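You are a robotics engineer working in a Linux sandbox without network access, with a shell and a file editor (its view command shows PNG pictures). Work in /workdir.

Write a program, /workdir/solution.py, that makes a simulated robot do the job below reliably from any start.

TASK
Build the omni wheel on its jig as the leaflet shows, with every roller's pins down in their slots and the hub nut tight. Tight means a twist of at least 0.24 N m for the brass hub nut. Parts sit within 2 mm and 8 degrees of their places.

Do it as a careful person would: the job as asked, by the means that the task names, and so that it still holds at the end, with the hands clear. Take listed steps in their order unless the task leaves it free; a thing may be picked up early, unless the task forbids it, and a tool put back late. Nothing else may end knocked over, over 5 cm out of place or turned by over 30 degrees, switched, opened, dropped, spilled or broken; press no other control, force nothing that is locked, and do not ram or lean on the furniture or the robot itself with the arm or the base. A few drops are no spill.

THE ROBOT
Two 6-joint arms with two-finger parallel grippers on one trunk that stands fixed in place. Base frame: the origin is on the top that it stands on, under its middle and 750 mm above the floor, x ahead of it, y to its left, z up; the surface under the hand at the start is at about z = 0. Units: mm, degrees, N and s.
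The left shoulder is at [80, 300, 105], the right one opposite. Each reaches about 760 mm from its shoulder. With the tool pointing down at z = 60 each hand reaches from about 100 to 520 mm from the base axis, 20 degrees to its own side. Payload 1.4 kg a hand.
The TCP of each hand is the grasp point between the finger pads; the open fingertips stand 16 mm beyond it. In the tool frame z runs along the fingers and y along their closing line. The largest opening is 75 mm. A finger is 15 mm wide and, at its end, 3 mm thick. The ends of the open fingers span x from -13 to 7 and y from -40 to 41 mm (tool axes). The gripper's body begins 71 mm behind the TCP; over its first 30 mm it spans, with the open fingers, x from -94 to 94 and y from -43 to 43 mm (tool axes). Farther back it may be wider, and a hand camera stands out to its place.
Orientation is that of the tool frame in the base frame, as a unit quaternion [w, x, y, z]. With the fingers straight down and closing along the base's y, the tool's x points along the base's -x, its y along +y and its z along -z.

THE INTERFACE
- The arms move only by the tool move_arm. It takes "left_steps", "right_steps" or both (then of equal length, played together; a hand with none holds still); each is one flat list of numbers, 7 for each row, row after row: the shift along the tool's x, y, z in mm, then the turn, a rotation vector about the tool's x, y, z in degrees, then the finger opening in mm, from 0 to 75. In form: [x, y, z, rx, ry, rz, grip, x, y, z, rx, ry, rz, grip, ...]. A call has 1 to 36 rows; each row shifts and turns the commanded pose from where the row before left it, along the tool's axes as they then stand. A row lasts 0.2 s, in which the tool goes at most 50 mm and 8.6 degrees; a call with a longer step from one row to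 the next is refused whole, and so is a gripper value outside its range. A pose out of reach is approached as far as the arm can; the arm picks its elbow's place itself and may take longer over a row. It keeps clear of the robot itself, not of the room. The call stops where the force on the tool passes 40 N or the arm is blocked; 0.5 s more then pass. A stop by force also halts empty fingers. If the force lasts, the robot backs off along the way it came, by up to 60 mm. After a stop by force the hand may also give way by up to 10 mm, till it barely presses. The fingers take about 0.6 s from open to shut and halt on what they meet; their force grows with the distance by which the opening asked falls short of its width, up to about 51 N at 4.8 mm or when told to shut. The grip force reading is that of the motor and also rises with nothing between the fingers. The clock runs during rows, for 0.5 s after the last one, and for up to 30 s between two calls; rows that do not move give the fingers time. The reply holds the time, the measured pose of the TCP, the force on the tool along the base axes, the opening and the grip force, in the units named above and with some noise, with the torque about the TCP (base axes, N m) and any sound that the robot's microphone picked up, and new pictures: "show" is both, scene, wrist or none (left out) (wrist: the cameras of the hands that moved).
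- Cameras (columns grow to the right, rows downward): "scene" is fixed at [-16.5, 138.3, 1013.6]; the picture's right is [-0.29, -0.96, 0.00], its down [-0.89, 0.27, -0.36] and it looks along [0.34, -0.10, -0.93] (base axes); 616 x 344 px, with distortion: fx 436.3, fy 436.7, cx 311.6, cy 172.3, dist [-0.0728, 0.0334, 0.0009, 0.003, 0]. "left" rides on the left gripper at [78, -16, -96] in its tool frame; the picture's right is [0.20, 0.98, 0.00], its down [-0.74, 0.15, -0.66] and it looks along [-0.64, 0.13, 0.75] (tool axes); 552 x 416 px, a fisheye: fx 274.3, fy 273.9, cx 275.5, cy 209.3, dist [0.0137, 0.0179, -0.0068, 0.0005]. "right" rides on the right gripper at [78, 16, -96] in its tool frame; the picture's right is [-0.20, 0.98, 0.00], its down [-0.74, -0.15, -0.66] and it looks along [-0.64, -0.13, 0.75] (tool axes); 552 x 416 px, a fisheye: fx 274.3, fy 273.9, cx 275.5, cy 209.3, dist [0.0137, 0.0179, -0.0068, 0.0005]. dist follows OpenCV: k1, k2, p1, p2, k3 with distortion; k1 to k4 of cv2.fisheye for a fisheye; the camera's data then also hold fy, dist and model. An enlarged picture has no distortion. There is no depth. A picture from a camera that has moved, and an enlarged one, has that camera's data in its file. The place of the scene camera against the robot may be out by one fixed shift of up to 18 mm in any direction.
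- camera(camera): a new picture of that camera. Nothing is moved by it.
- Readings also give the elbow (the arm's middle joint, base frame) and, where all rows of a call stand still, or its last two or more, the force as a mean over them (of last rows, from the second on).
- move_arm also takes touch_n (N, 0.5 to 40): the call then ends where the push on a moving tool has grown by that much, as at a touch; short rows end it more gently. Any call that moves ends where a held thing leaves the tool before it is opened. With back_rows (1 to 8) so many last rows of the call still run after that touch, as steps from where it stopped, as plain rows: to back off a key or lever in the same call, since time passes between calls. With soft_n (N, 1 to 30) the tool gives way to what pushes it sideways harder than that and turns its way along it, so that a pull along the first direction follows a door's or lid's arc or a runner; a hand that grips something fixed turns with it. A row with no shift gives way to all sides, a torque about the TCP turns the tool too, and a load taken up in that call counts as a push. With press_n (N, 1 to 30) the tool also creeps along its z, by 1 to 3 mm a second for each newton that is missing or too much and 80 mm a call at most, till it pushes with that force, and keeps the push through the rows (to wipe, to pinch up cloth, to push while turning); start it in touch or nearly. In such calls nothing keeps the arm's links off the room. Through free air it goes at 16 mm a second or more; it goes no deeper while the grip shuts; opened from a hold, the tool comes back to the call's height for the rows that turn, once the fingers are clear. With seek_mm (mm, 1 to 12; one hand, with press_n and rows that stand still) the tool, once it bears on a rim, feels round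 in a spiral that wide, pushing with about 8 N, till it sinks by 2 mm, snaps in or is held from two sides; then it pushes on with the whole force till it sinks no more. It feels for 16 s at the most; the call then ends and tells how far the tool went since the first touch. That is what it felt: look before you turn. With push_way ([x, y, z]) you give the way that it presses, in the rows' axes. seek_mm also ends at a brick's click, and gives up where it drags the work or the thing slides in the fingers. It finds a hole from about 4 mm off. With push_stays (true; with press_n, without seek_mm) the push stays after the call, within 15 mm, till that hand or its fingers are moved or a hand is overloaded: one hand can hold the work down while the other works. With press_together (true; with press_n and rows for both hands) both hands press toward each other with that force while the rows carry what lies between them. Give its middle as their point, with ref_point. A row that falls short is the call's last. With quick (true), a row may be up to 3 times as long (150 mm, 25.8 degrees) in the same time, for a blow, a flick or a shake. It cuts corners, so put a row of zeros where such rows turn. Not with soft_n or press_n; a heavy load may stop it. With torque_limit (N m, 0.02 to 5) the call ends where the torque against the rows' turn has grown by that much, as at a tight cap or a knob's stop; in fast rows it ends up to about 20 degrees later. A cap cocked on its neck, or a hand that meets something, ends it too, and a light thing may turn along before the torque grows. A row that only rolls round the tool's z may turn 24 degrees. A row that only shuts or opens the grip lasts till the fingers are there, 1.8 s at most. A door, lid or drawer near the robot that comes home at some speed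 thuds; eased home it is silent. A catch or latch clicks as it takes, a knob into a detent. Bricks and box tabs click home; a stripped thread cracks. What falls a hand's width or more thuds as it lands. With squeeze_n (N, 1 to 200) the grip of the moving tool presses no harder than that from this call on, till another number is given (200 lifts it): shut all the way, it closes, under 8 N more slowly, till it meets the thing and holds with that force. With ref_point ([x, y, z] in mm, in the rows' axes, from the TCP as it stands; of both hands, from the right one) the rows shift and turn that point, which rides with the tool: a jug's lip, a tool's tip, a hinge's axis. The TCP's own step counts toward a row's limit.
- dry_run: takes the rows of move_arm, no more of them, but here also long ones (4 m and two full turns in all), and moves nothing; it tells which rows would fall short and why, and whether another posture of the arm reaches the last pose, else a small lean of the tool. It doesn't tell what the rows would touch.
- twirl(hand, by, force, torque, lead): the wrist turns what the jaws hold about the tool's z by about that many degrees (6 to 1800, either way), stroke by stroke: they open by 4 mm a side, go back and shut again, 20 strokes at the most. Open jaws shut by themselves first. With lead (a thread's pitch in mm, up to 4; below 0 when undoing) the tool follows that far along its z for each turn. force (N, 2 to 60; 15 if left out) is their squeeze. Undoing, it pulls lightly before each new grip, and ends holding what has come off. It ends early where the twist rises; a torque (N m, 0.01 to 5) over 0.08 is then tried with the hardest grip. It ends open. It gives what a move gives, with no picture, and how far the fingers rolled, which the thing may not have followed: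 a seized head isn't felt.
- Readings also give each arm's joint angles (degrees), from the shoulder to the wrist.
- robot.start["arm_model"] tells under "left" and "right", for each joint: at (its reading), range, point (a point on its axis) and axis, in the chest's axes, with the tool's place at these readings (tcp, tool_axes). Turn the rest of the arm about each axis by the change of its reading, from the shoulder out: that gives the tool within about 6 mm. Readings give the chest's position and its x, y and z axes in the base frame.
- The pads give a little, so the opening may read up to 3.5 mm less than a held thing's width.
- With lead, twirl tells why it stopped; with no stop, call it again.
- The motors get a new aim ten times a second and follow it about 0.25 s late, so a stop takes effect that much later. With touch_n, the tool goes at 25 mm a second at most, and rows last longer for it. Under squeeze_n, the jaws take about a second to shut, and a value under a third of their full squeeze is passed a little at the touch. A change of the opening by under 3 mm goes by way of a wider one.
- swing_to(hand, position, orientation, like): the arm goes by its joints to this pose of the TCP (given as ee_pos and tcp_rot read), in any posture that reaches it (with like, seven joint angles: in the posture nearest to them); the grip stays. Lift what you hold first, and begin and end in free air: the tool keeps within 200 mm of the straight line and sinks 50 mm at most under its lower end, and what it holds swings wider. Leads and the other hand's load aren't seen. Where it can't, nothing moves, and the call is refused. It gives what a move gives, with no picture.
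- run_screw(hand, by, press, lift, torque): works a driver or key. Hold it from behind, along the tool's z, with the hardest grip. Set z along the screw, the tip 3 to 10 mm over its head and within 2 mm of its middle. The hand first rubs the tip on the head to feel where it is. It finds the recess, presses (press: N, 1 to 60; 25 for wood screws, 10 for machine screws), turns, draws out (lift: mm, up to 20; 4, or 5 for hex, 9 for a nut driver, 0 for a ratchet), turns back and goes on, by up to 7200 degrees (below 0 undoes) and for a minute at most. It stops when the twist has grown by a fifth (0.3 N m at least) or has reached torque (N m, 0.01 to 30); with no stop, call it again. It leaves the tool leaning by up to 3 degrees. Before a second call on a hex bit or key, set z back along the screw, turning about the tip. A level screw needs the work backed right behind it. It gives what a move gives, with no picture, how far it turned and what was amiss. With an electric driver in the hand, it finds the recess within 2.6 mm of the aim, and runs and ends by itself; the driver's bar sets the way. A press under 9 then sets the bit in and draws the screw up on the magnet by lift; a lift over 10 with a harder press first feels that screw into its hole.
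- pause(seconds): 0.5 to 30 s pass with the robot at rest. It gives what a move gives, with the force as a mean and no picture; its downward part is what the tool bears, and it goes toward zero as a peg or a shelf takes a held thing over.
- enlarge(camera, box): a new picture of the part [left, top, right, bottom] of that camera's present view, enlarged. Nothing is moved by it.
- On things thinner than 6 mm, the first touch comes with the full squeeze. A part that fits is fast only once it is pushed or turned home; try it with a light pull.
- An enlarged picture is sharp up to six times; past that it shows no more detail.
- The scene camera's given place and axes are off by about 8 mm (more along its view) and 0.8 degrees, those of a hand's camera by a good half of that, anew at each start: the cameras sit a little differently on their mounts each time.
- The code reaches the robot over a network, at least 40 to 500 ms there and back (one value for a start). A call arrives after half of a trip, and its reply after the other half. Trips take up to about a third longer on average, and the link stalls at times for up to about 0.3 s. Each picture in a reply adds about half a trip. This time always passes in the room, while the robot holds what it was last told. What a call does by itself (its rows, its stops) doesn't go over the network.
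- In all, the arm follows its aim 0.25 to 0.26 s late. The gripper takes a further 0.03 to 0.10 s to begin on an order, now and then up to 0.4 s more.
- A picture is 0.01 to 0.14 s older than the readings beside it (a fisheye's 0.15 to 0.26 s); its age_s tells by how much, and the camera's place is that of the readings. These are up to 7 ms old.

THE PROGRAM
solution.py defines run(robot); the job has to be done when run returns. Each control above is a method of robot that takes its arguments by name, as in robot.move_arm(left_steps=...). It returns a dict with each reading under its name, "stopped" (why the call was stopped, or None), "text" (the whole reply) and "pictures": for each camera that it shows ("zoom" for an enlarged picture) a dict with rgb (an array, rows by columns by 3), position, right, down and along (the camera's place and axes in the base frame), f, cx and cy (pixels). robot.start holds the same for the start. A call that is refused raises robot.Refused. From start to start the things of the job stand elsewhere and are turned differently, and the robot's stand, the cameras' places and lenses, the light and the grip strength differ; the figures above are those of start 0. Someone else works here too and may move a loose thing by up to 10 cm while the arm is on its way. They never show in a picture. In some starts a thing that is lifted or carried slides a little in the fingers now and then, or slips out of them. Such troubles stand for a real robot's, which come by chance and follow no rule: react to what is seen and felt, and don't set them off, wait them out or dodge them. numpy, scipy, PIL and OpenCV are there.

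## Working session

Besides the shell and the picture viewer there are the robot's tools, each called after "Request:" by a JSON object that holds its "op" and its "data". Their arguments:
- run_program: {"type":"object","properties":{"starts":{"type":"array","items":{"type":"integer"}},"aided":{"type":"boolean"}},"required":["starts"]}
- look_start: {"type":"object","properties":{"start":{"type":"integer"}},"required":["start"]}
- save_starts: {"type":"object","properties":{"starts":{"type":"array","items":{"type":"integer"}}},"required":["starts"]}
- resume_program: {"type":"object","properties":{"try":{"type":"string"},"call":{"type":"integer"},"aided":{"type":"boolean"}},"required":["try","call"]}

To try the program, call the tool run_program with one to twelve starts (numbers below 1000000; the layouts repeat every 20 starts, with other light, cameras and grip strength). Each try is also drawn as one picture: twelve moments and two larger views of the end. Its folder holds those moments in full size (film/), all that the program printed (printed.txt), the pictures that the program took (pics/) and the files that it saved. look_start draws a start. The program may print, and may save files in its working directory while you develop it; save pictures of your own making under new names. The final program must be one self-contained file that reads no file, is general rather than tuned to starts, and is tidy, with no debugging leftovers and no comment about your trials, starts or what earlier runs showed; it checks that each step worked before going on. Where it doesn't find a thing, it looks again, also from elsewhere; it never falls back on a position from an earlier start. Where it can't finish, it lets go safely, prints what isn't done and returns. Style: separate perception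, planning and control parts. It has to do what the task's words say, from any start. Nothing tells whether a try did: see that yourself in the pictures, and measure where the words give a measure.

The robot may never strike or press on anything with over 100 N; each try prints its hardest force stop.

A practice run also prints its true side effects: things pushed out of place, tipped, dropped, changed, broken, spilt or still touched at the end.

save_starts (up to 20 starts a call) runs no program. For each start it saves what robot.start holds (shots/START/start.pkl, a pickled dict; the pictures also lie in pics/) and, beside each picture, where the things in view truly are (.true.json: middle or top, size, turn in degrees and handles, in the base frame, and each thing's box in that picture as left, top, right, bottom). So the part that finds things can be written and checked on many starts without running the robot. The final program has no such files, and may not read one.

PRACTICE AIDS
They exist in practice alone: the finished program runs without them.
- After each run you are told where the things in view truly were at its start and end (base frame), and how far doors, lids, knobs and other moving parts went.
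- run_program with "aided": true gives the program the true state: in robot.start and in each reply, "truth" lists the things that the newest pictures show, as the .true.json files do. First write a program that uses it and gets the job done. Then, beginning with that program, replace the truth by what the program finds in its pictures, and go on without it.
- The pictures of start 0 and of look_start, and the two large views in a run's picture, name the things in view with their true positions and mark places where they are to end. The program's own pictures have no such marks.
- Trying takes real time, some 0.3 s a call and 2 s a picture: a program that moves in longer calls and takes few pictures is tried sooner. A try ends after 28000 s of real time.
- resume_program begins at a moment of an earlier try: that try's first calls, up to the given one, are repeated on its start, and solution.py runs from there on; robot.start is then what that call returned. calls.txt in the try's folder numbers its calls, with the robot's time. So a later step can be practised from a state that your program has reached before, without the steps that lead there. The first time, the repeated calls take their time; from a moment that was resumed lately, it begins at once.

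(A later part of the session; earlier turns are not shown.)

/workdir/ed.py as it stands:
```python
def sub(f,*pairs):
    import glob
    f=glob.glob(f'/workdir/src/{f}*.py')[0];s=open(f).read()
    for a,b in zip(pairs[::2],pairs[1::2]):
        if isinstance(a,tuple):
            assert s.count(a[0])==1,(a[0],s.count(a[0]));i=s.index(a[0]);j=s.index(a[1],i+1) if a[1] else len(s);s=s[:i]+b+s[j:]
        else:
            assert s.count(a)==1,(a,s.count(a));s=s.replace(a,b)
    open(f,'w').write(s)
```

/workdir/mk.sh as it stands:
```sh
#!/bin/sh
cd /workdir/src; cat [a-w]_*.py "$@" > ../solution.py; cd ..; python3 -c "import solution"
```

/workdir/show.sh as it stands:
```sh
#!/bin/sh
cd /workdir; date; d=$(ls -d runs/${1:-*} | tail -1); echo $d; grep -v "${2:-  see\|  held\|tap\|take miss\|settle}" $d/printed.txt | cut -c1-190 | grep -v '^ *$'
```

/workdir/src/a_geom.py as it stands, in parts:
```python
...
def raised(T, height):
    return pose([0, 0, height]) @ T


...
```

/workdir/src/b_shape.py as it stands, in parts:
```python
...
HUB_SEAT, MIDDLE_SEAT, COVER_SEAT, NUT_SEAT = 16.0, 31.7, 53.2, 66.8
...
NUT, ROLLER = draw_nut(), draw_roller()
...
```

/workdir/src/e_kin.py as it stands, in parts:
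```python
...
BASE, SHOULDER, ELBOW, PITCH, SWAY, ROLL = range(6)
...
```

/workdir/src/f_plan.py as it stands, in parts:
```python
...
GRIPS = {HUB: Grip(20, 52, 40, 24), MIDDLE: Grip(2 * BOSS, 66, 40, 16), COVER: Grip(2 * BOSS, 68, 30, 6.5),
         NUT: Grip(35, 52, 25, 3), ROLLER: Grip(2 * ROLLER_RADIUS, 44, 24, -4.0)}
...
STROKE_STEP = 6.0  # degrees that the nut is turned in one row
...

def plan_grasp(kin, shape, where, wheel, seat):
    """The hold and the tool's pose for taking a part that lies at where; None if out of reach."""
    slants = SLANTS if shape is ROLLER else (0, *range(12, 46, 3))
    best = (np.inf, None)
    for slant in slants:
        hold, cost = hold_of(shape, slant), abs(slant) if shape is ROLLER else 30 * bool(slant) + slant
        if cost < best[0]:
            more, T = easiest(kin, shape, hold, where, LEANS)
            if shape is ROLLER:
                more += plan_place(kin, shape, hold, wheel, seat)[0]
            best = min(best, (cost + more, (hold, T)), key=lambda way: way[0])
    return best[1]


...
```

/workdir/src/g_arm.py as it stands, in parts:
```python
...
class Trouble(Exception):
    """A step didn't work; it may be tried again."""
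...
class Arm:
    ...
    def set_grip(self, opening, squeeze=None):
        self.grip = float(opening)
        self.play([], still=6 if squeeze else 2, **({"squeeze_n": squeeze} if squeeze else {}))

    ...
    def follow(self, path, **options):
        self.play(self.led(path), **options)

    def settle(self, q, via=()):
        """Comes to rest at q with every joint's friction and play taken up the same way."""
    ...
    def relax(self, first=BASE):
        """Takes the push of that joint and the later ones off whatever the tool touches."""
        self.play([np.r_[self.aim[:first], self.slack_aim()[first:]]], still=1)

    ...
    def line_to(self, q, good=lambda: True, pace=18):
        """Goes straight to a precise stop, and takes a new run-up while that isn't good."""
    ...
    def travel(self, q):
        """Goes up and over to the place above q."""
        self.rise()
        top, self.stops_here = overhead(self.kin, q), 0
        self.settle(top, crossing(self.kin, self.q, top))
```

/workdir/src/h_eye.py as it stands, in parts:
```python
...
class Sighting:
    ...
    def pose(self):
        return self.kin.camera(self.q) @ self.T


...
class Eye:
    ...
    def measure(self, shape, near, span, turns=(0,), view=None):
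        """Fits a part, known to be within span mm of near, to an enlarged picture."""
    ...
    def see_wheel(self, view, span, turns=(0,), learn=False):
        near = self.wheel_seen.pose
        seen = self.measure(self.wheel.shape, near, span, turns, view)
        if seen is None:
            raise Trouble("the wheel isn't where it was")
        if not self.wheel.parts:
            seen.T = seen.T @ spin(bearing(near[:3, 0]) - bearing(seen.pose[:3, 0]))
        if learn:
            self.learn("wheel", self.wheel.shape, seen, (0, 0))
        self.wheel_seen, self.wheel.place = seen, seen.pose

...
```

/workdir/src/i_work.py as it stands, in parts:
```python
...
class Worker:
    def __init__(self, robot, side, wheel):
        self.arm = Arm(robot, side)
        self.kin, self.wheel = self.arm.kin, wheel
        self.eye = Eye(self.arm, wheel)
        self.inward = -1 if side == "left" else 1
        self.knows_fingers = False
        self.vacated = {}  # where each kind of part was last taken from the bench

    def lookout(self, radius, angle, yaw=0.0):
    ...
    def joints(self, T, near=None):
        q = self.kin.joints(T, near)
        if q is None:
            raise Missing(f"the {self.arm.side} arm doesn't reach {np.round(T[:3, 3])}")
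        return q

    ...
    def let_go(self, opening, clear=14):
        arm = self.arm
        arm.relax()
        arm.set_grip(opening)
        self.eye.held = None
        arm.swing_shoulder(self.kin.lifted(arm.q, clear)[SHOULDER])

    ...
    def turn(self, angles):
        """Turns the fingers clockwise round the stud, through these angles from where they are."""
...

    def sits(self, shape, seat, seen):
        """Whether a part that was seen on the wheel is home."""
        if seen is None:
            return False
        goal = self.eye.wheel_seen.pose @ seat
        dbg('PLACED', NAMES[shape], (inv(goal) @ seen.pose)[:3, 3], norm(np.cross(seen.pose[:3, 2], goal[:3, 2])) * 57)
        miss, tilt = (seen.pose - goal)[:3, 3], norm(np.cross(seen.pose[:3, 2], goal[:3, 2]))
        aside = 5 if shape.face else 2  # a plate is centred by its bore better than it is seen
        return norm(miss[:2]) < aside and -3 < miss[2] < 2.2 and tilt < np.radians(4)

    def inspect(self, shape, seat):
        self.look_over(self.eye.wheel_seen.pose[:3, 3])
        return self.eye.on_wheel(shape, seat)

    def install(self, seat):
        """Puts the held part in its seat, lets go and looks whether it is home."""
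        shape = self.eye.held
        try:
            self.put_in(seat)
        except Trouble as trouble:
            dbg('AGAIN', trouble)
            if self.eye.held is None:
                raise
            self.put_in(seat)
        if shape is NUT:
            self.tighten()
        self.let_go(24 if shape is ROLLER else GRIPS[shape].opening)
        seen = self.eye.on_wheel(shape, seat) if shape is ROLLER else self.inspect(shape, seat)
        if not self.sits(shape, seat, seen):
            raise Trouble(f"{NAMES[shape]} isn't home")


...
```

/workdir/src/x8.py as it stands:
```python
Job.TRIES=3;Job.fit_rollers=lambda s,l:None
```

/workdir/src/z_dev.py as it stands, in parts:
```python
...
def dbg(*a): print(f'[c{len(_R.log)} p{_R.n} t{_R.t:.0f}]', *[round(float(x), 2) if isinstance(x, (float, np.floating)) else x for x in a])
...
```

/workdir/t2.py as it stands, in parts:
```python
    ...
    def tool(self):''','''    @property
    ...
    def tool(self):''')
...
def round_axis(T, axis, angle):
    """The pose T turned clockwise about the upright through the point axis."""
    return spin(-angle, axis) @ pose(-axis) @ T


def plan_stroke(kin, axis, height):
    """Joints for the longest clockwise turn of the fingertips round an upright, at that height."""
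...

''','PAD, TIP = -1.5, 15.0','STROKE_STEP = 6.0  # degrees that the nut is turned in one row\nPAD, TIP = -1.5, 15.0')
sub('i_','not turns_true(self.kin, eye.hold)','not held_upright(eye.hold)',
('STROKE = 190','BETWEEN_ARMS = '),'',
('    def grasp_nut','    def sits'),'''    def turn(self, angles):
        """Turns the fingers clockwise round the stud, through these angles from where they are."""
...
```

```bash
cd /workdir && cat src/a_geom.py src/b_shape.py src/c_view.py
```

```text
"""Builds the omni wheel on its jig.

The arms' readings are too rough for the fits, so every grasp and insertion is
steered by the hand cameras: the parts' drawings are fitted to enlarged
pictures, and the held part is brought to its place as the camera sees both.
"""
import cv2
import numpy as np
from scipy.spatial.transform import Rotation

# =============================================================================
# Geometry (mm and degrees; a pose is a 4 x 4 matrix)
# =============================================================================

UP = np.array([0.0, 0.0, 1.0])
DOWN = np.diag([-1.0, 1.0, -1.0])  # the tool with its fingers straight down
norm = np.linalg.norm
inv = np.linalg.inv


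def rot(vector):
    return Rotation.from_rotvec(np.radians(np.asarray(vector, float))).as_matrix()


def rotvec(T):
    return Rotation.from_matrix(T[..., :3, :3]).as_rotvec(degrees=True)


def pose(position=(0, 0, 0), R=None):
    T = np.eye(4)
    T[:3, 3] = position
    if R is not None:
        T[:3, :3] = R
    return T


def spin(angle, position=(0, 0, 0)):
    return pose(position, rot([0, 0, angle]))


def raised(T, height):
    return pose([0, 0, height]) @ T


def apply(T, points):
    return np.asarray(points, float) @ T[:3, :3].T + T[:3, 3]


def unit(v):
    v = np.asarray(v, float)
    return v / np.maximum(norm(v, axis=-1, keepdims=True), 1e-12)


def wrap(angle, period=360.0):
    return (angle + period / 2) % period - period / 2


def bearing(v):
    return np.degrees(np.arctan2(v[1], v[0]))


def heading(angle):
    return np.array([np.cos(np.radians(angle)), np.sin(np.radians(angle)), 0.0])


def turn_between(a, b):
    """The shortest rotation vector that takes direction a to direction b."""
    axis = np.cross(a, b)
    return unit(axis) * np.degrees(np.arctan2(norm(axis), np.dot(a, b)))


def jacobian(function, x):
    here = function(x)
    return np.array([(function(x + 1e-3 * e) - here) / 1e-3 for e in np.eye(len(x))]).T


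# =============================================================================
# Perception: drawings of the parts
# =============================================================================


def ring(radius, n=48, phase=0.0):
    a = np.radians(phase) + np.arange(n) * 2 * np.pi / n
    return radius * np.c_[np.cos(a), np.sin(a)]


def hexagon(across_flats):
    return ring(across_flats / np.sqrt(3), 6, 30)


def sixfold(outline, phase):
    return [outline @ rot([0, 0, phase + 60 * k])[:2, :2].T for k in range(6)]


class Shape:
    """A part made of upright prisms and turned bodies, with the edges that a camera sees."""

    CELL, HALF, LAYER = 0.25, 64.0, 0.5  # the grid that tells what hides what

    def __init__(self, bottom, top, radius, face=None, period=60.0, spacing=1.5):
        self.bottom, self.top, self.radius = bottom, top, radius
        self.face = face  # how high the outline lies by which it is spotted; None: by its colour
        self.period, self.spacing = period, spacing  # period: its symmetry; 0 if round
        side = int(2 * self.HALF / self.CELL)
        self.solid = np.zeros((int((top - bottom) / self.LAYER) + 1, side, side), bool)
        self.edges = np.zeros((0, 12))  # point, tangent and the normals of both faces
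        self.profiles = np.zeros((0, 3))  # height, radius and slope of turned bodies
        self.prisms = []
        self.members = []  # the parts of an assembly, with their poses

    def _cells(self, xy):
        return (xy + self.HALF) / self.CELL

    def fill(self, outline, z0, z1, hole=False):
        mask = np.zeros(self.solid.shape[1:], np.uint8)
        cv2.fillPoly(mask, [np.int32(np.round(self._cells(outline) * 16))], 1, shift=4)
        mask = (cv2.dilate if hole else cv2.erode)(mask, np.ones((3, 3), np.uint8)) > 0
        levels = self.bottom + (np.arange(len(self.solid)) + 0.5) * self.LAYER
        for k in np.flatnonzero((levels > z0) & (levels <= z1)):
            self.solid[k][mask] = not hole
        if not hole:
            self.prisms.append((outline, z0, z1))

    def contains(self, P):
        ij = np.clip(np.rint(self._cells(P[..., :2])), 0, self.solid.shape[1] - 1).astype(int)
        k = np.floor((P[..., 2] - self.bottom) / self.LAYER).astype(int)
        inside = (k >= 0) & (k < len(self.solid))
        return inside & self.solid[np.where(inside, k, 0), ij[..., 1], ij[..., 0]]

    def line(self, a, b, face1, face2):
        a, b = np.asarray(a, float), np.asarray(b, float)
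        n = max(1, round(norm(b - a) / self.spacing))
        points = a + (b - a) * ((np.arange(n) + 0.5) / n)[:, None]
        rest = np.tile(np.r_[unit(b - a), face1, face2], (n, 1))
        self.edges = np.vstack([self.edges, np.c_[points, rest]])

    def rim(self, outline, z, face, closed=True):
        """A level edge; the material lies to the left of the outline."""
        ends = np.roll(outline, -1, 0) if closed else outline[1:]
        for a, b in zip(outline, ends):
            self.line([*a, z], [*b, z], unit([b[1] - a[1], a[0] - b[0], 0]), face)

    def corners(self, outline, z0, z1):
        d = unit(np.roll(outline, -1, 0) - outline)
        walls = np.c_[d[:, 1], -d[:, 0], np.zeros(len(d))]
        for point, after, before in zip(outline, walls, np.roll(walls, 1, 0)):
            if np.cross(before, after)[2] > 0.7:
                self.line([*point, z0], [*point, z1], before, after)

    def turned(self, heights, radii):
        heights, radii = np.asarray(heights, float), np.asarray(radii, float)
        z = np.linspace(heights[0], heights[-1], 2 + round(np.ptp(heights) / self.spacing))
        r = np.interp(z, heights, radii)
        self.profiles = np.vstack([self.profiles, np.c_[z, r, np.gradient(r, z)][1:-1]])
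        for k in range(len(heights) - 1):
            self.fill(ring(min(radii[k:k + 2])), heights[k], heights[k + 1])

    def disc(self, radius, z0, z1, foot=-UP):
        self.turned([z0, z1], [radius, radius])
        n = max(16, round(2 * np.pi * radius / self.spacing))
        outline = ring(radius / np.cos(np.pi / n), n)
        self.rim(outline, z1, UP)
        self.rim(outline, z0, foot)

    def stack(self, part, height):
        self.members.append((part, pose([0, 0, height])))
        first = round((height - self.bottom) / self.LAYER)
        self.solid[first:first + len(part.solid)] |= part.solid

    def lay(self, part, T):
        """Adds a turned part that lies on its side."""
        self.members.append((part, T))
        along, radii = part.profiles[:, :2].T
        for z in np.arange(-radii.max() + 0.5, radii.max() - 1, 1.0):
            half = np.sqrt(np.maximum(radii ** 2 - max(abs(z), abs(z + 1)) ** 2, 0))
            side = half[:, None] * np.cross(UP, T[:3, 2])
            middle = T[:3, 3] + along[:, None] * T[:3, 2]
            outline = np.vstack([middle + side, (middle - side)[::-1]])[:, :2]
            self.fill(outline, T[2, 3] + z, T[2, 3] + z + 1)

    def facing(self, eye):
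        P, D = self.edges[:, :3], self.edges[:, 3:6]
        view = unit(eye - P)
        a, b = (view * self.edges[:, 6:9]).sum(1), (view * self.edges[:, 9:]).sum(1)
        keep = np.maximum(a, b) > 0.06
        found = [(P[keep], D[keep], np.minimum(a, b)[keep] < 0)]
        z, r, slope = self.profiles.T
        cosine = (r + slope * (eye[2] - z)) / max(np.hypot(*eye[:2]), 1e-6)
        z, r, slope, cosine = (v[abs(cosine) < 0.9] for v in (z, r, slope, cosine))
        for side in (-1, 1):
            angle = np.arctan2(eye[1], eye[0]) + side * np.arccos(cosine)
            out = np.c_[np.cos(angle), np.sin(angle)]
            found.append((np.c_[out * r[:, None], z], np.c_[out * slope[:, None], np.ones(len(z))],
                          np.ones(len(z), bool)))
        for part, T in self.members:
            P, D, outline = part.facing(apply(inv(T), eye))
            thin = slice(None, None, max(1, round(self.spacing / part.spacing)))
            found.append((apply(T, P[thin]), D[thin] @ T[:3, :3].T, outline[thin]))
        return [np.concatenate(column) for column in zip(*found)]

    def visible(self, eye):
        """The points and tangents of the edges seen from eye, and which lie on an outline."""
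        P, D, outline = self.facing(eye)
        view = unit(eye - P)
        free = np.arange(len(P))
        reach = np.arange(0.9, 1.5 * (self.top - self.bottom), 0.8)
        for part in np.array_split(reach, 1 + len(reach) // 12):
            rays = P[free, None] + view[free, None] * part[:, None]
            free = free[~self.contains(rays).any(1)]
        return P[free], D[free], outline[free]


# All parts share one frame: the origin under the axis, hexagon corners at 30 degrees.
RIM, BOSS, SPOKE = 58.8, 23.9, 3.93  # radii, and a spoke's half width
GAP, SLOT, SLOT_END = 17.83, 2.3, 23.25  # half widths of a roller's gap and slots
ROLLER_CIRCLE, ROLLER_RADIUS, ROLLER_END, ROLLER_HALF, PIN = 50.0, 9.88, 7.5, 17.0, 2.0
# Heights over the jig's foot.
HUB_SEAT, MIDDLE_SEAT, COVER_SEAT, NUT_SEAT = 16.0, 31.7, 53.2, 66.8
PEG_TOP, SHAFT_TOP, STUD_TOP = 25.8, 66.0, 76.0
SLOT_TOPS = (31.5, 53.0)
PIN_SUNK = 3.0  # a seated roller's axis under the top of its slots
TRAY_FLOOR = 4.0


def spoke_outline(slotted):
    out, across = heading(30)[:2], heading(-60)[:2]
    half = [[np.sqrt(BOSS ** 2 - SPOKE ** 2), SPOKE], [2 * GAP + SPOKE * np.sqrt(3), SPOKE]]
    if slotted:
        half += [(ROLLER_CIRCLE + a) * out + b * across
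                 for a, b in ((-SLOT, GAP), (-SLOT, SLOT_END), (SLOT, SLOT_END), (SLOT, GAP))]
    corner = 30 - np.degrees(np.arcsin(GAP / RIM))
    half = np.array(half + [RIM * heading(a)[:2] for a in np.linspace(corner, 0, 4)[:-1]])
    return np.vstack([half * [1, -1], [[RIM, 0]], half[::-1]])


def add_spokes(shape, phase, z0, z1, slotted):
    for plain, cut in zip(sixfold(spoke_outline(False), phase),
                          sixfold(spoke_outline(slotted), phase)):
        shape.fill(cut, z0, z1)
        if slotted:
            shape.fill(plain, z0, z1 - PIN_SUNK - PIN)
        shape.rim(cut, z1, UP, closed=False)
        shape.rim(plain, z0, -UP, closed=False)
        shape.corners(plain[1:-1], z0, z1)


def add_post(shape, width, z0, z1):
    """A hexagonal post with a chamfered end."""
    body, end, shoulder = hexagon(width), hexagon(width - 2.9), z1 - 2.35
    shape.fill(body, z0, shoulder)
    shape.fill(end, shoulder, z1)
    shape.rim(body, z0, -UP)
    shape.corners(body, z0, shoulder)
    shape.rim(body, shoulder, UP)
    shape.rim(end, z1, UP)


def add_bore(shape, outline, top):
    shape.fill(outline, -1, top + 1, hole=True)
    shape.rim(outline[::-1], top, UP)
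    shape.rim(outline[::-1], 0, -UP)


def draw_peg():
    shape = Shape(0, 26, 12, spacing=0.4)
    add_post(shape, 12.0, HUB_SEAT, PEG_TOP)
    return shape


def draw_jig():
    shape = Shape(0, 16, 62.0, face=16, period=0)
    shape.disc(62.0, 0.8, HUB_SEAT - 0.8)
    shape.rim(ring(61.15, 250), HUB_SEAT, UP)
    return shape


def draw_hub():
    shape = Shape(0, 60, RIM, face=19)
    add_spokes(shape, 0, 0, SLOT_TOPS[0] - HUB_SEAT, slotted=True)
    shape.disc(BOSS, 0, MIDDLE_SEAT - HUB_SEAT)
    add_post(shape, 20.0, MIDDLE_SEAT - HUB_SEAT, SHAFT_TOP - HUB_SEAT)
    shape.turned([SHAFT_TOP - HUB_SEAT, STUD_TOP - HUB_SEAT - 1], [4.8, 4.8])
    shape.rim(ring(4.0, 20), STUD_TOP - HUB_SEAT, UP)
    return shape


def draw_middle():
    shape = Shape(0, 22, RIM, face=25)
    add_spokes(shape, 0, 0, 4.0, slotted=False)
    add_spokes(shape, 30, 8.3, SLOT_TOPS[1] - MIDDLE_SEAT, slotted=True)
    shape.disc(BOSS, 0, COVER_SEAT - MIDDLE_SEAT)
    add_bore(shape, hexagon(20.45), COVER_SEAT - MIDDLE_SEAT)
    return shape


def draw_cover():
    shape = Shape(0, 14, RIM, face=7)
    add_spokes(shape, 30, 0, 4.0, slotted=False)
    shape.disc(BOSS, 0, NUT_SEAT - COVER_SEAT)
    add_bore(shape, hexagon(20.45), NUT_SEAT - COVER_SEAT)
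    return shape


def draw_nut():
    shape = Shape(0, 14, 18, period=10.0, spacing=0.7)
    knurl = ring(1, 72) * np.tile([1, 0.966], 36)[:, None]
    shape.fill(18 * knurl, 1.2, 12.8)
    shape.fill(17 * knurl, 0, 14)
    shape.rim(18 * knurl, 1.2, -UP)
    shape.rim(18 * knurl, 12.8, UP)
    shape.rim(17 * knurl, 14, UP)
    add_bore(shape, ring(5.3, 44), 14)
    return shape


def draw_roller():
    """The red barrel, with its axis along z."""
    shape = Shape(-17, 17, 23, period=0, spacing=0.6)
    z = np.linspace(-ROLLER_HALF, ROLLER_HALF, 15)
    shape.turned(z, ROLLER_RADIUS - (ROLLER_RADIUS - ROLLER_END) * (z / ROLLER_HALF) ** 2)
    for side in (-1, 1):
        shape.rim(ring(ROLLER_END, 72), side * ROLLER_HALF, side * UP)
    return shape


def lying(position, angle):
    """The pose of a level roller whose axis has that bearing; its x points down."""
    return pose(position, rot([0, 0, angle]) @ rot([0, 90, 0]))


def roller_seat(layer, slot):
    angle = 60 * slot + (30, 0)[layer]
    return lying(ROLLER_CIRCLE * heading(angle) + UP * (SLOT_TOPS[layer] - PIN_SUNK), angle + 90)


PEG, JIG, HUB, MIDDLE, COVER = draw_peg(), draw_jig(), draw_hub(), draw_middle(), draw_cover()
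NUT, ROLLER = draw_nut(), draw_roller()
SEATS = {HUB: HUB_SEAT, MIDDLE: MIDDLE_SEAT, COVER: COVER_SEAT, NUT: NUT_SEAT}
NAMES = {JIG: "the jig", HUB: "the grey hub plate", MIDDLE: "the blue middle plate",
         COVER: "the white cover plate", NUT: "the brass hub nut", ROLLER: "a roller"}


def draw_wheel(parts, rollers):
    """The jig with what has been put on it."""
    shape = Shape(0, max([HUB_SEAT] + [SEATS[p] + p.top for p in parts]) + 1, JIG.radius,
                  JIG.face, period=60.0 if parts else 0)
    shape.stack(JIG, 0)
    for part in parts:
        shape.stack(part, SEATS[part])
    for layer, slot in rollers:
        shape.lay(ROLLER, roller_seat(layer, slot))
    return shape


# A finger in the tool's frame, level by level: z, back x, front x and thickness.
FINGER = np.array([[15.0, -8, 5, 3], [8, -13, 10, 4.3], [0, -18, 13, 5.3], [-12, -25, 14, 7],
                   [-48, -45, 16, 22], [-68, -80, 17, 23]])
APEX = np.array([5.0, 1.7, 14.5])  # the tip as the hand's camera sees it; y from the pad


def finger_levels(width, side):
    return np.array([[(x, side * (width / 2 + y), z) for x in (back, front) for y in (0, thick)]
                     for z, back, front, thick in FINGER])


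# =============================================================================
# Perception: pictures, and fitting a drawing to them
# =============================================================================


class View:
    """One picture with its camera's data."""

    def __init__(self, picture):
        self.rgb = np.ascontiguousarray(picture["rgb"], np.uint8)
        self.size = np.array(self.rgb.shape[1::-1])
        self.f = np.array([picture["f"], picture.get("fy", picture["f"])], float)
        self.centre = np.array([picture["cx"], picture["cy"]], float)
        self.fisheye = picture["dist"] if picture.get("model") == "fisheye" else None
        axes = np.array([picture["right"], picture["down"], picture["along"]], float).T
        self.read = pose(picture["position"], Rotation.from_matrix(axes).as_matrix())
        self.pose = self.read  # the arm puts in what it knows better
        self.tone = cv2.GaussianBlur(16 * np.sqrt(self.rgb.astype(np.float32) + 6), (0, 0), 0.6)
        self.hidden = np.zeros(self.rgb.shape[:2], np.uint8)

    def _bend(self, angle):
        return 1 + sum(k * angle ** (2 * i + 2) for i, k in enumerate(self.fisheye))

    def project(self, P):
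        P = np.asarray(P, float)
        if self.fisheye is None:
            return P[..., :2] / np.maximum(P[..., 2:], 1.0) * self.f + self.centre
        angle = np.arctan2(norm(P[..., :2], axis=-1, keepdims=True), P[..., 2:])
        angle = np.minimum(angle, 1.6)
        return unit(P[..., :2]) * angle * self._bend(angle) * self.f + self.centre

    def ray(self, pixel):
        xy = (np.asarray(pixel, float) - self.centre) / self.f
        if self.fisheye is None:
            return unit(np.concatenate([xy, np.ones_like(xy[..., :1])], -1))
        angle = bent = norm(xy, axis=-1, keepdims=True)
        for _ in range(6):
            angle = bent / self._bend(angle)
        return np.concatenate([unit(xy) * np.sin(angle), np.cos(angle)], -1)

    def shows(self, pixels, hidden=None):
        ij = np.clip(np.rint(pixels), 0, self.size - 1).astype(int)
        inside = ((pixels > 2) & (pixels < self.size - 3)).all(-1)
        mask = self.hidden if hidden is None else self.hidden | hidden
        return inside & (mask[ij[..., 1], ij[..., 0]] == 0)

    def silhouette(self, shape, T, grow=0):
        """The mask of a part at pose T in the camera's frame, grown by so many pixels."""
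        mask = np.zeros_like(self.hidden)
        for outline, z0, z1 in shape.prisms:
            ends = [self.project(apply(T, np.c_[outline, np.full(len(outline), z)]))
                    for z in (z0, z1)]
            low, high = np.int32(np.clip(ends, -5000, 5000))
            walls = np.stack([low, np.roll(low, 1, 0), np.roll(high, 1, 0), high], 1)
            for face in (low, high, *walls):
                cv2.fillPoly(mask, [np.ascontiguousarray(face)], 1)
        return grown(mask, grow)


def grown(mask, pixels):
    size = 2 * int(pixels) + 1
    return cv2.dilate(np.uint8(mask), cv2.getStructuringElement(cv2.MORPH_ELLIPSE, (size, size)))


def sample(image, pixels):
    xy = np.float32(pixels)
    return cv2.remap(image, xy[..., 0], xy[..., 1], cv2.INTER_LINEAR,
                     borderMode=cv2.BORDER_REPLICATE)


def drawn_edges(view, shape, T, hidden=None):
    """The part's edge points in sight, their pixels and their normals in the picture."""
    P, D, outline = shape.visible(inv(T)[:3, 3])
    pixels = view.project(apply(T, P))
    along = unit(view.project(apply(T, P + 0.1 * D)) - pixels)
    keep = view.shows(pixels, hidden)
    return P[keep], pixels[keep], (along[:, ::-1] * [1, -1])[keep], outline[keep]


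def edges_across(view, pixels, normals, reach):
    """Along each normal: the offsets of the picture's edges, and how clear each is (0 to 1)."""
    s = np.arange(-reach - 1.5, reach + 1.6, 0.5)
    lines = pixels[:, None] + normals[:, None] * s[:, None]
    along = (normals[:, ::-1] * [1, -1])[:, None]
    profile = sum(sample(view.tone, lines + k * along) for k in (-2, -1, 0, 1, 2)) / 5
    slope = norm(profile[:, 4:] - profile[:, :-4], axis=2)
    a, b, c = slope[:, :-2], slope[:, 1:-1], slope[:, 2:]
    nearby = cv2.dilate(b, np.ones((1, 15), np.uint8))
    peak = (b > a) & (b >= c) & (b > 3.5) & (b > 0.3 * nearby)
    offset = s[3:-3] + 0.25 * (c - a) / np.maximum(2 * b - a - c, 1e-6) * peak
    return offset, peak * b ** 2 / (b ** 2 + 12.0 ** 2)


class Fit:
    """A part's pose in a camera's frame, and the share of its edges that the picture bears out."""

    def __init__(self, T, support=0.0, score=0.0):
        self.T, self.support = T, support
        self.score = score  # the number of edge points found, each counted by how well it agrees


def best_of(fits):
    return max(fits, key=lambda fit: fit.score)


def fit_shape(view, shape, T, slack=3.0, hidden=None, tilt=5.0):
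    """Pulls the drawing from pose T, up to about slack mm off, onto the picture's edges."""
    start = T
    reach = max(3.0, slack * view.f[0] / max(T[2, 3], 30.0))
    prior = np.diag([1 / (3 * slack) ** 2] * 3 + [1 / tilt ** 2] * 2 + [1 / 8.0 ** 2])
    reaches = [*np.geomspace(reach, 3.0, 1 + int(np.log(reach / 3) / 0.4)), 3.0, 2.0]
    for reach in reaches:
        P, pixels, normals, outline = drawn_edges(view, shape, T, hidden)
        if len(P) < 20:
            return Fit(T)
        offsets, clear = edges_across(view, pixels, normals, np.ceil(reach))
        width, rows = reach / 2.5, np.arange(len(P))
        for _ in range(4):
            X = apply(T, P)
            now = view.project(X)
            gaps = offsets - ((now - pixels) * normals).sum(1)[:, None]
            scores = clear * np.exp(-0.5 * (gaps / width) ** 2)
            best = scores.argmax(1)
            gap, weight = gaps[rows, best], scores[rows, best] / (1.0 + 2 * width) ** 2
            pull = np.stack([((view.project(X + 0.01 * axis) - now) * normals).sum(1) * 100
                             for axis in T[:3, :3].T], 1)
            J = np.c_[pull, np.radians(np.cross(P, pull))]
            if not shape.period:
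                J[:, 5] = 0
            back = inv(T) @ start
            step = np.linalg.solve((J.T * weight) @ J + prior,
                                   (J.T * weight) @ gap + prior @ np.r_[back[:3, 3], rotvec(back)])
            T = T @ pose(step[:3], rot(step[3:]))
    found = (abs(gap) < np.clip(0.35 * view.f[0] / T[2, 3], 1.0, 1.5)) & (clear[rows, best] > 0)
    return Fit(T, found[outline].mean() if outline.any() else 0.0, found @ np.exp(-gap ** 2))


def edge_responses(tone, spread):
    """For eight directions: how clear an edge of that direction lies near each pixel."""
    tone = cv2.GaussianBlur(tone, (0, 0), 0.7)
    gx, gy = (cv2.Sobel(tone, cv2.CV_32F, *d, scale=0.25) for d in ((1, 0), (0, 1)))
    xx, xy, yy = (gx * gx).sum(2), (gx * gy).sum(2), (gy * gy).sum(2)
    angle, clear = np.arctan2(2 * xy, xx - yy) / 2, (xx + yy) / (xx + yy + 10.0 ** 2)
    disc = cv2.getStructuringElement(cv2.MORPH_ELLIPSE, (2 * int(spread) + 1,) * 2)
    maps = np.array([cv2.GaussianBlur(cv2.dilate(clear * np.cos(angle - k * np.pi / 8) ** 12, disc),
                                      (0, 0), spread / 2) for k in range(8)])
    return maps - 0.6 * maps.mean(0)


def search_shape(view, shape, T, span, turns, hidden=None, step=2.5, keep=3):
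    """Slides a part on the level round pose T, and turns it; the likeliest poses."""
    responses = edge_responses(view.tone, max(1.0, 0.7 * step * view.f[0] / norm(T[:3, 3])))
    line = np.arange(-span, span + 0.1, step)
    shifts = np.array([(x, y, 0.0) for x in line for y in line if np.hypot(x, y) <= span + step])
    shifts = shifts @ view.pose[:3, :3]
    found = []
    for angle in turns:
        base = T @ spin(angle)
        P, D, outline = shape.visible(inv(base)[:3, 3])
        pick = np.flatnonzero(outline)[::max(1, outline.sum() // 130)]
        X = apply(base, P[pick]) + shifts[:, None]
        pixels = view.project(X)
        along = view.project(X + D[pick] @ base[:3, :3].T) - pixels
        sector = np.rint(np.arctan2(along[..., 0], -along[..., 1]) * 8 / np.pi).astype(int) % 8
        ij = np.clip(np.rint(pixels), 0, view.size - 1).astype(int)
        seen = view.shows(pixels, hidden)
        score = (responses[sector, ij[..., 1], ij[..., 0]] * seen).sum(1)
        score /= np.maximum(seen.sum(1), 0.7 * len(pick))
        found += [(score[k], angle, shifts[k]) for k in np.argsort(-score)[:4]]
    chosen = []
    for score, angle, shift in sorted(found, key=lambda item: -item[0]):
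        if all(norm(shift - s) > 2.5 * step or abs(wrap(angle - a, 60)) > 9 for a, s in chosen):
            chosen.append((angle, shift))
    return [pose(shift) @ T @ spin(angle) for angle, shift in chosen[:keep]]
```

```bash
cd /workdir && ./show.sh '024*' "  see\|  held\|tap\|take miss\|settle\|mount\|peg\|state" | tail -62
```

```text
[c53 p23 t134] down? 1.54 [4.5, -4.2, 3.4]
[c59 p24 t145] PLACED the grey hub plate [ 0.02 -0.41  0.93] 0.31
[c69 p28 t172] gripped 47.1 39.1 [-1.78  0.   30.77]
[c75 p30 t189] line up [ 0.08 -0.5  -0.14] 49.35 elbow 85.81
[c77 p31 t193] LOWERED the blue middle plate 24.07 [-0.26 -1.23  0.    0.04  0.37 24.07] [-0.2, 0.7, 0.3]
[c78 p31 t197] down? 1.31 [5.5, -4.5, 4.0]
[c84 p32 t208] PLACED the blue middle plate [-0.15 -0.93  0.64] 0.51
[c94 p36 t236] gripped 46.8 29.8 [-2.03  0.   21.76]
[c100 p38 t251] line up [ 0.3  -0.14  0.  ] 29.25 elbow 87.7
[c102 p39 t256] LOWERED the white cover plate 2.24 [-0.15 -1.56  0.   -0.01  0.12  2.24] [0.0, 1.2, 1.4]
[c103 p39 t258] down? 1.21 [5.3, -4.5, 5.6]
[c109 p40 t269] PLACED the white cover plate [-0.56 -0.56  0.56] 0.78
[c120 p44 t302] gripped 34.9 25.3 [-1.43  0.   18.9 ]
[c126 p46 t317] line up [ 0.66 -0.98  0.  ] 14.66 elbow 84.49
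[c130 p47 t328] line up [0.05 0.   0.  ] 14.38 elbow 85.21
[c132 p48 t331] LOWERED the brass hub nut 7.73 [ 0.02  0.43  0.   -0.05 -0.31  7.73] [0.2, 1.5, 5.0]
[c133 p48 t339] roll 21 -107.7 [-0.21 -1.08  0.76 -0.25  0.04 -0.98] [-0.12, 0.03, 0.07] [1.7, -4.0, 2.0] 35.0 [ 2.55  1.09 93.92]
[c139 p49 t356] [ 0.31  0.53 74.96]
[c141 p49 t366] roll 35 -94.79 [ 0.33 -1.35  0.82 -0.39  0.24 -0.55] [-0.05, 0.07, 0.07] [2.9, -3.6, 2.1] 35.8 [ 1.    0.14 84.8 ]
[c147 p50 t383] [ 0.68  0.85 73.9 ]
[c149 p50 t394] roll 35 -94.7 [ 0.29 -1.34  0.89 -0.39  0.15 -0.8 ] [-0.14, 0.05, 0.09] [3.4, -3.6, 1.5] 35.7 [ 1.89  0.92 86.67]
[c155 p51 t410] [ 0.58  0.64 72.9 ]
[c157 p51 t421] roll 35 -95.0 [ 0.29 -1.58  1.29 -0.71  0.14 -0.82] [-0.07, 0.06, 0.09] [3.7, -4.2, 1.9] 35.7 [ 2.04  0.66 88.81]
[c163 p52 t438] [ 0.42  0.61 72.24]
[c165 p52 t448] roll 35 -94.9 [ 0.28 -1.77  1.5  -1.03  0.02 -0.59] [-0.1, -0.02, 0.07] [1.5, -3.1, 1.6] 35.3 [ 2.25  0.67 87.2 ]
[c171 p53 t465] [ 0.72  0.91 71.13]
[c173 p53 t476] roll 35 -94.5 [ 0.2  -1.68  1.27 -0.71 -0.09 -0.99] [-0.09, 0.03, 0.08] [3.0, -3.7, 2.6] 35.7 [ 1.56  0.41 86.34]
[c179 p54 t492] [ 0.74  0.82 70.19]
[c181 p54 t503] roll 35 -95.0 [ 0.24 -1.67  1.34 -0.76 -0.01 -0.67] [-0.02, 0.05, 0.08] [2.2, -3.7, 1.4] 35.6 [ 2.08  0.81 86.29]
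[c187 p55 t520] [ 2.34  5.37 64.61]
[c189 p55 t530] roll 35 -95.1 [ 0.37 -1.65  1.46 -0.81  0.34 -0.67] [-0.11, 0.06, 0.11] [2.4, -4.0, 1.6] 35.6 [ 3.53  1.53 87.97]
[c195 p56 t548] [ 0.48  0.75 68.63]
[c197 p56 t558] roll 35 -94.8 [ 0.26 -1.59  1.38 -0.68  0.26 -0.85] [-0.09, 0.0, 0.1] [3.2, -2.9, 1.6] 35.2 [ 2.25  0.82 86.22]
[c203 p57 t575] [ 0.46  0.81 67.95]
[c205 p57 t585] roll 35 -93.9 [ 0.24 -1.84  1.73 -0.87  0.23 -1.57] [-0.11, 0.02, 0.21] [1.6, -3.0, 2.5] 35.2 [ 2.04  0.72 86.42]
[c211 p58 t602] [ 0.61  0.76 67.03]
[c213 p58 t607] tw 2 1.39 [-0.15, -0.07, 0.2] [-5.7, 4.0, -2.5] 34.8 [-1.13 -1.53 86.89]
[c214 p58 t609] tw 4 2.9 [-0.05, -0.02, 0.22] [-4.2, 3.9, -0.7] 34.8 [-0.6  -1.78 86.81]
[c215 p58 t611] tw 6 5.09 [-0.08, -0.06, 0.28] [-4.1, 5.4, -1.7] 34.8 [-0.79 -2.27 87.09]
[c216 p58 t612] tw 8 6.87 [-0.06, -0.01, 0.3] [-4.0, 3.5, -0.2] 34.8 [-0.64 -1.78 87.11]
[c217 p58 t614] tw 10 8.62 [-0.07, 0.03, 0.32] [-4.8, 5.2, -1.1] 34.8 [-0.62 -1.71 86.98]
[c218 p58 t616] tw 12 10.26 [-0.09, 0.04, 0.36] [-4.2, 4.8, -0.4] 34.8 [-0.77 -1.65 86.92]
[c219 p58 t618] tw 14 11.98 [-0.09, 0.0, 0.44] [-4.7, 4.3, -0.7] 34.8 [-0.84 -1.56 87.08]
[c220 p58 t620] tw 16 13.81 [-0.09, -0.06, 0.49] [-4.1, 5.2, -1.0] 34.8 [-0.85 -1.54 86.83]
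[c221 p58 t621] tw 18 15.39 [-0.1, -0.01, 0.48] [-4.4, 5.4, -0.8] 34.8 [-0.78 -1.45 86.95]
[c222 p58 t623] tw 20 17.87 [-0.1, -0.11, 0.52] [-4.6, 5.6, -0.8] 34.9 [-0.45 -1.43 87.07]
[c223 p58 t625] tw 22 19.61 [-0.12, -0.08, 0.51] [-3.5, 6.3, -1.5] 34.9 [ 0.16 -1.48 87.24]
[c224 p58 t627] tw 24 20.75 [0.09, -0.01, 0.57] [-0.2, 1.6, 1.5] 34.9 [-0.11 -1.26 87.19]
[c225 p58 t628] tw 26 23.28 [-0.09, -0.07, 0.51] [-4.2, 6.6, -2.6] 34.9 [ 0.58 -1.19 87.15]
[c226 p58 t630] tw 28 24.65 [-0.06, -0.03, 0.58] [-2.9, 5.1, -1.9] 34.9 [ 0.76 -1.09 87.19]
[c227 p58 t632] tw 30 26.78 [-0.16, -0.09, 0.59] [-2.5, 6.5, -1.3] 34.9 [ 1.33 -0.89 87.03]
[c228 p58 t634] tw 32 28.29 [-0.05, 0.01, 0.6] [-2.6, 5.4, -1.0] 34.9 [ 1.22 -0.68 87.06]
[c229 p58 t636] tw 34 31.42 [-0.15, -0.1, 0.5] [-4.4, 6.1, -2.2] 34.9 [ 2.8  -0.53 87.06]
[c230 p58 t637] tw 36 32.52 [0.03, 0.03, 0.59] [3.1, -0.8, -0.2] 34.9 [ 2.72 -0.72 87.91]
[c231 p58 t639] tw 38 33.99 [0.0, -0.07, 0.71] [-2.4, 2.6, 1.5] 34.9 [ 2.09 -0.4  86.84]
[c237 p59 t653] TROUBLE
trying again: the wheel isn't where it was
[c239 p60 t659] TROUBLE
trying again: the wheel isn't where it was
[c241 p61 t665] TROUBLE
trying again: the wheel isn't where it was
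Stopped: gave up on the brass hub nut. Not done: the brass hub nut, 12 of the rollers.
```

```bash
cd /workdir && cat > e1.py <<'EOF'
from ed import sub
sub('i_', ('    def turn(self, angles):', '    def sits('), '''    # --- the nut

    def turning(self, step, rows):
        """Turns the fingers clockwise round the stud as far as the wrist goes. After every few
        rows it yields by how much the twist exceeds that of a free nut at the same roll."""
        arm = self.arm
        path = plan_turn(self.kin, arm.q, self.eye.wheel_seen.pose[:3, 3], step)
        for first in range(0, len(path), rows):
            arm.follow(path[first:first + rows], still=3)
            free = [twist for roll, twist in self.free_twists if abs(roll - arm.q[ROLL]) < 15]
            dbg('tw', arm.q[ROLL], arm.twist - np.median(free or [arm.twist]), arm.reply[arm.side + "_moment"], arm.reply[arm.side + "_wrist_force"], (arm.aim - arm.q)[ROLL], arm.tool[:3, 3] - self.eye.wheel_seen.pose[:3, 3])
            yield arm.twist - np.median(free or [arm.twist])

    def regrasp_nut(self, stroke, squeeze):
        """Opens, winds the hand back to the stroke's beginning and shuts it on the nut."""
        arm, start = self.arm, self.kin.tool(stroke[0])
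        arm.relax()
        arm.set_grip(GRIPS[NUT].opening + 6)
        arm.settle(stroke[0], [q for q in stroke[:0:-1] if q[ROLL] > arm.q[ROLL]])
        if abs(arm.tool - start).max() > 2:
            arm.line_to(stroke[0], lambda: abs(arm.tool - start).max() < 2)
        arm.set_grip(0, squeeze)
        if abs(arm.width - GRIPS[NUT].width) > 3:
            arm.set_grip(GRIPS[NUT].opening)
            raise Trouble("the fingers didn't close on the nut")

    def turns_freely(self):
        """One stroke, which ends early where the nut meets the cover."""
        felt = []
        for excess in self.turning(STROKE_STEP, 3):
            if excess > SEATED_TWIST:
                return False
            felt.append((self.arm.q[ROLL], self.arm.twist))
        self.free_twists += felt
        return True

    def tighten(self):
        """Runs the nut down under a light grip, then turns it tight under a hard one."""
        stroke = plan_stroke(self.kin, self.eye.wheel_seen.pose[:3, 3], NUT_SEAT + 6.5)
        for _ in range(14):
            self.regrasp_nut(stroke, 9)
            if not self.turns_freely():
                break
        self.regrasp_nut(stroke, 9)
        self.arm.set_grip(0, 50)
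        for excess, _ in zip(self.turning(2, 1), range(14)):
            if excess > 1:
                break
        self.let_go(GRIPS[NUT].opening)
        self.inspect(NUT, pose([0, 0, NUT_SEAT]))
        stroke = plan_stroke(self.kin, self.eye.wheel_seen.pose[:3, 3], NUT_SEAT + 6.5)[16:]
        self.arm.travel(stroke[0]); self.arm.line_to(stroke[0])
        self.regrasp_nut(stroke, 9)
        for excess, _ in zip(self.turning(2, 1), range(12)): pass
        self.let_go(GRIPS[NUT].opening)
        self.inspect(NUT, pose([0, 0, NUT_SEAT]))
        stroke = plan_stroke(self.kin, self.eye.wheel_seen.pose[:3, 3], NUT_SEAT + 6.5)[16:]
        self.arm.travel(stroke[0]); self.arm.line_to(stroke[0])
        self.regrasp_nut(stroke, 9)
        self.arm.set_grip(0, 50)
        for excess, _ in zip(self.turning(2, 1), range(12)): pass

''',
'''        if shape is NUT:
            self.tighten()
''', '''        if shape is NUT:
            self.eye.held = None
            self.turns_freely()
            self.tighten()
''',
'''        self.knows_fingers = False
''', '''        self.knows_fingers = False
        self.free_twists = []  # the roll and the twist that was read while the nut ran freely
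''')
sub('f_', '''def plan_grasp(''', '''def plan_turn(kin, q, axis, step):
    """Joints that turn the tool from q clockwise round an upright, bearing down a little."""
    start, path = raised(kin.tool(q), -1.5), []
    for angle in np.arange(step, 205, step):
        q = kin.joints(round_axis(start, axis, angle), q)
        if q is None or abs(q[ROLL]) > 108 or q[ELBOW] < 30:
            break
        path.append(q)
    return path


def plan_grasp(''', '''PAD, TIP =''', '''SEATED_TWIST, TIGHT_TWIST = 0.14, 0.36  # N m more than a free nut takes
PAD, TIP =''')
sub('h_', '''        seen = self.measure(self.wheel.shape, near, span, turns, view)
''', '''        seen = (self.measure(self.wheel.shape, near, span, turns, view)
                or self.measure(self.wheel.shape, near, 15, np.arange(-24, 25, 4), view))
''')
EOF
python3 e1.py && ./mk.sh x8.py z_dev.py && ls runs/024_start0
```

```text
calls.txt
film
film.png
pics
printed.txt
rec.pkl
solution.py
```

Request:
{"op": "run_program", "data": {"starts": [9,6], "aided": true}}

```text
start 9: the program ran to its end; ended at 950 s after 422 calls; force stops 0; side effects: none; picture: runs/025_start9/film.png
truly, at the start (base frame, mm): steel wheel jig middle [271.0, 62.0, 13.0], turned 165.0 degrees; grey hub plate middle [222.0, 312.0, 34.0], turned -94.0 degrees; blue middle plate middle [284.0, 439.0, 15.0], turned -80.0 degrees; white cover plate middle [364.0, 305.0, 11.0], turned -104.0 degrees; red roller middle [217.0, -257.0, 14.0], turned 180.0 degrees; red roller middle [279.0, -93.0, 14.0], turned -180.0 degrees; red roller middle [279.0, -175.0, 14.0], turned -180.0 degrees; red roller middle [279.0, -257.0, 14.0], turned -180.0 degrees; red roller middle [341.0, -93.0, 14.0], turned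 -180.0 degrees; red roller middle [341.0, -175.0, 14.0], turned -180.0 degrees; red roller middle [341.0, -257.0, 14.0], turned -180.0 degrees; red roller middle [403.0, -93.0, 14.0], turned -180.0 degrees; red roller middle [403.0, -175.0, 14.0], turned -180.0 degrees; red roller middle [403.0, -257.0, 14.0], turned -180.0 degrees; wheel plates tray middle [299.0, 372.0, 21.0], turned -94.0 degrees; rollers tray middle [310.0, -175.0, 21.0], turned -90.0 degrees
truly, at the end (base frame, mm): steel wheel jig middle [271.0, 62.0, 13.0], turned 164.0 degrees; grey hub plate middle [271.0, 62.0, 46.0], turned -137.0 degrees; blue middle plate middle [271.0, 62.0, 43.0], turned -138.0 degrees; white cover plate middle [271.0, 62.0, 60.0], turned -138.0 degrees; red roller middle [217.0, -257.0, 14.0], turned 180.0 degrees; red roller middle [279.0, -175.0, 14.0], turned -180.0 degrees; red roller middle [279.0, -257.0, 14.0], turned -180.0 degrees; red roller middle [341.0, -93.0, 14.0], turned -180.0 degrees; red roller middle [341.0, -175.0, 14.0], turned -180.0 degrees; red roller middle [341.0, -257.0, 14.0], turned -180.0 degrees; red roller middle [403.0, -93.0, 14.0], turned -180.0 degrees; red roller middle [403.0, -175.0, 14.0], turned -180.0 degrees; red roller middle [403.0, -257.0, 14.0], turned -180.0 degrees; brass hub nut middle [271.0, 62.0, 74.0], turned -70.0 degrees; green plug middle [282.0, -447.0, 11.0], turned 180.0 degrees; red plug middle [244.0, -448.0, 10.0], turned 180.0 degrees

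start 6: the program ran to its end; ended at 1120 s after 423 calls; force stops 0; side effects: none; picture: runs/025_start6/film.png
truly, at the start (base frame, mm): steel wheel jig middle [233.0, 100.0, 13.0], turned -123.0 degrees; grey hub plate middle [253.0, 332.0, 34.0], turned -97.0 degrees; blue middle plate middle [322.0, 456.0, 15.0], turned -83.0 degrees; white cover plate middle [394.0, 317.0, 11.0], turned -107.0 degrees; red roller middle [253.0, -69.0, 14.0], turned -180.0 degrees; red roller middle [253.0, -151.0, 14.0], turned -180.0 degrees; red roller middle [254.0, -233.0, 14.0], turned -180.0 degrees; red roller middle [315.0, -69.0, 14.0], turned -180.0 degrees; red roller middle [315.0, -151.0, 14.0], turned -180.0 degrees; red roller middle [316.0, -233.0, 14.0], turned -180.0 degrees; red roller middle [377.0, -68.0, 14.0], turned -180.0 degrees; red roller middle [377.0, -150.0, 14.0], turned -180.0 degrees; red roller middle [378.0, -232.0, 14.0], turned -180.0 degrees; red roller middle [439.0, -68.0, 14.0], turned -180.0 degrees; red roller middle [439.0, -150.0, 14.0], turned -180.0 degrees; red roller middle [440.0, -232.0, 14.0], turned -180.0 degrees
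truly, at the end (base frame, mm): steel wheel jig middle [233.0, 100.0, 13.0], turned -128.0 degrees; grey hub plate middle [233.0, 100.0, 46.0], turned -131.0 degrees; blue middle plate middle [233.0, 100.0, 43.0], turned -131.0 degrees; white cover plate middle [233.0, 100.0, 60.0], turned -71.0 degrees; red roller middle [253.0, -69.0, 14.0], turned -180.0 degrees; red roller middle [253.0, -151.0, 14.0], turned -180.0 degrees; red roller middle [254.0, -233.0, 14.0], turned -180.0 degrees; red roller middle [315.0, -69.0, 14.0], turned -180.0 degrees; red roller middle [315.0, -151.0, 14.0], turned -180.0 degrees; red roller middle [316.0, -233.0, 14.0], turned -180.0 degrees; red roller middle [377.0, -68.0, 14.0], turned -180.0 degrees; red roller middle [377.0, -150.0, 14.0], turned -180.0 degrees; red roller middle [378.0, -232.0, 14.0], turned -180.0 degrees; red roller middle [439.0, -68.0, 14.0], turned -180.0 degrees; red roller middle [439.0, -150.0, 14.0], turned -180.0 degrees; red roller middle [440.0, -232.0, 14.0], turned -180.0 degrees
```

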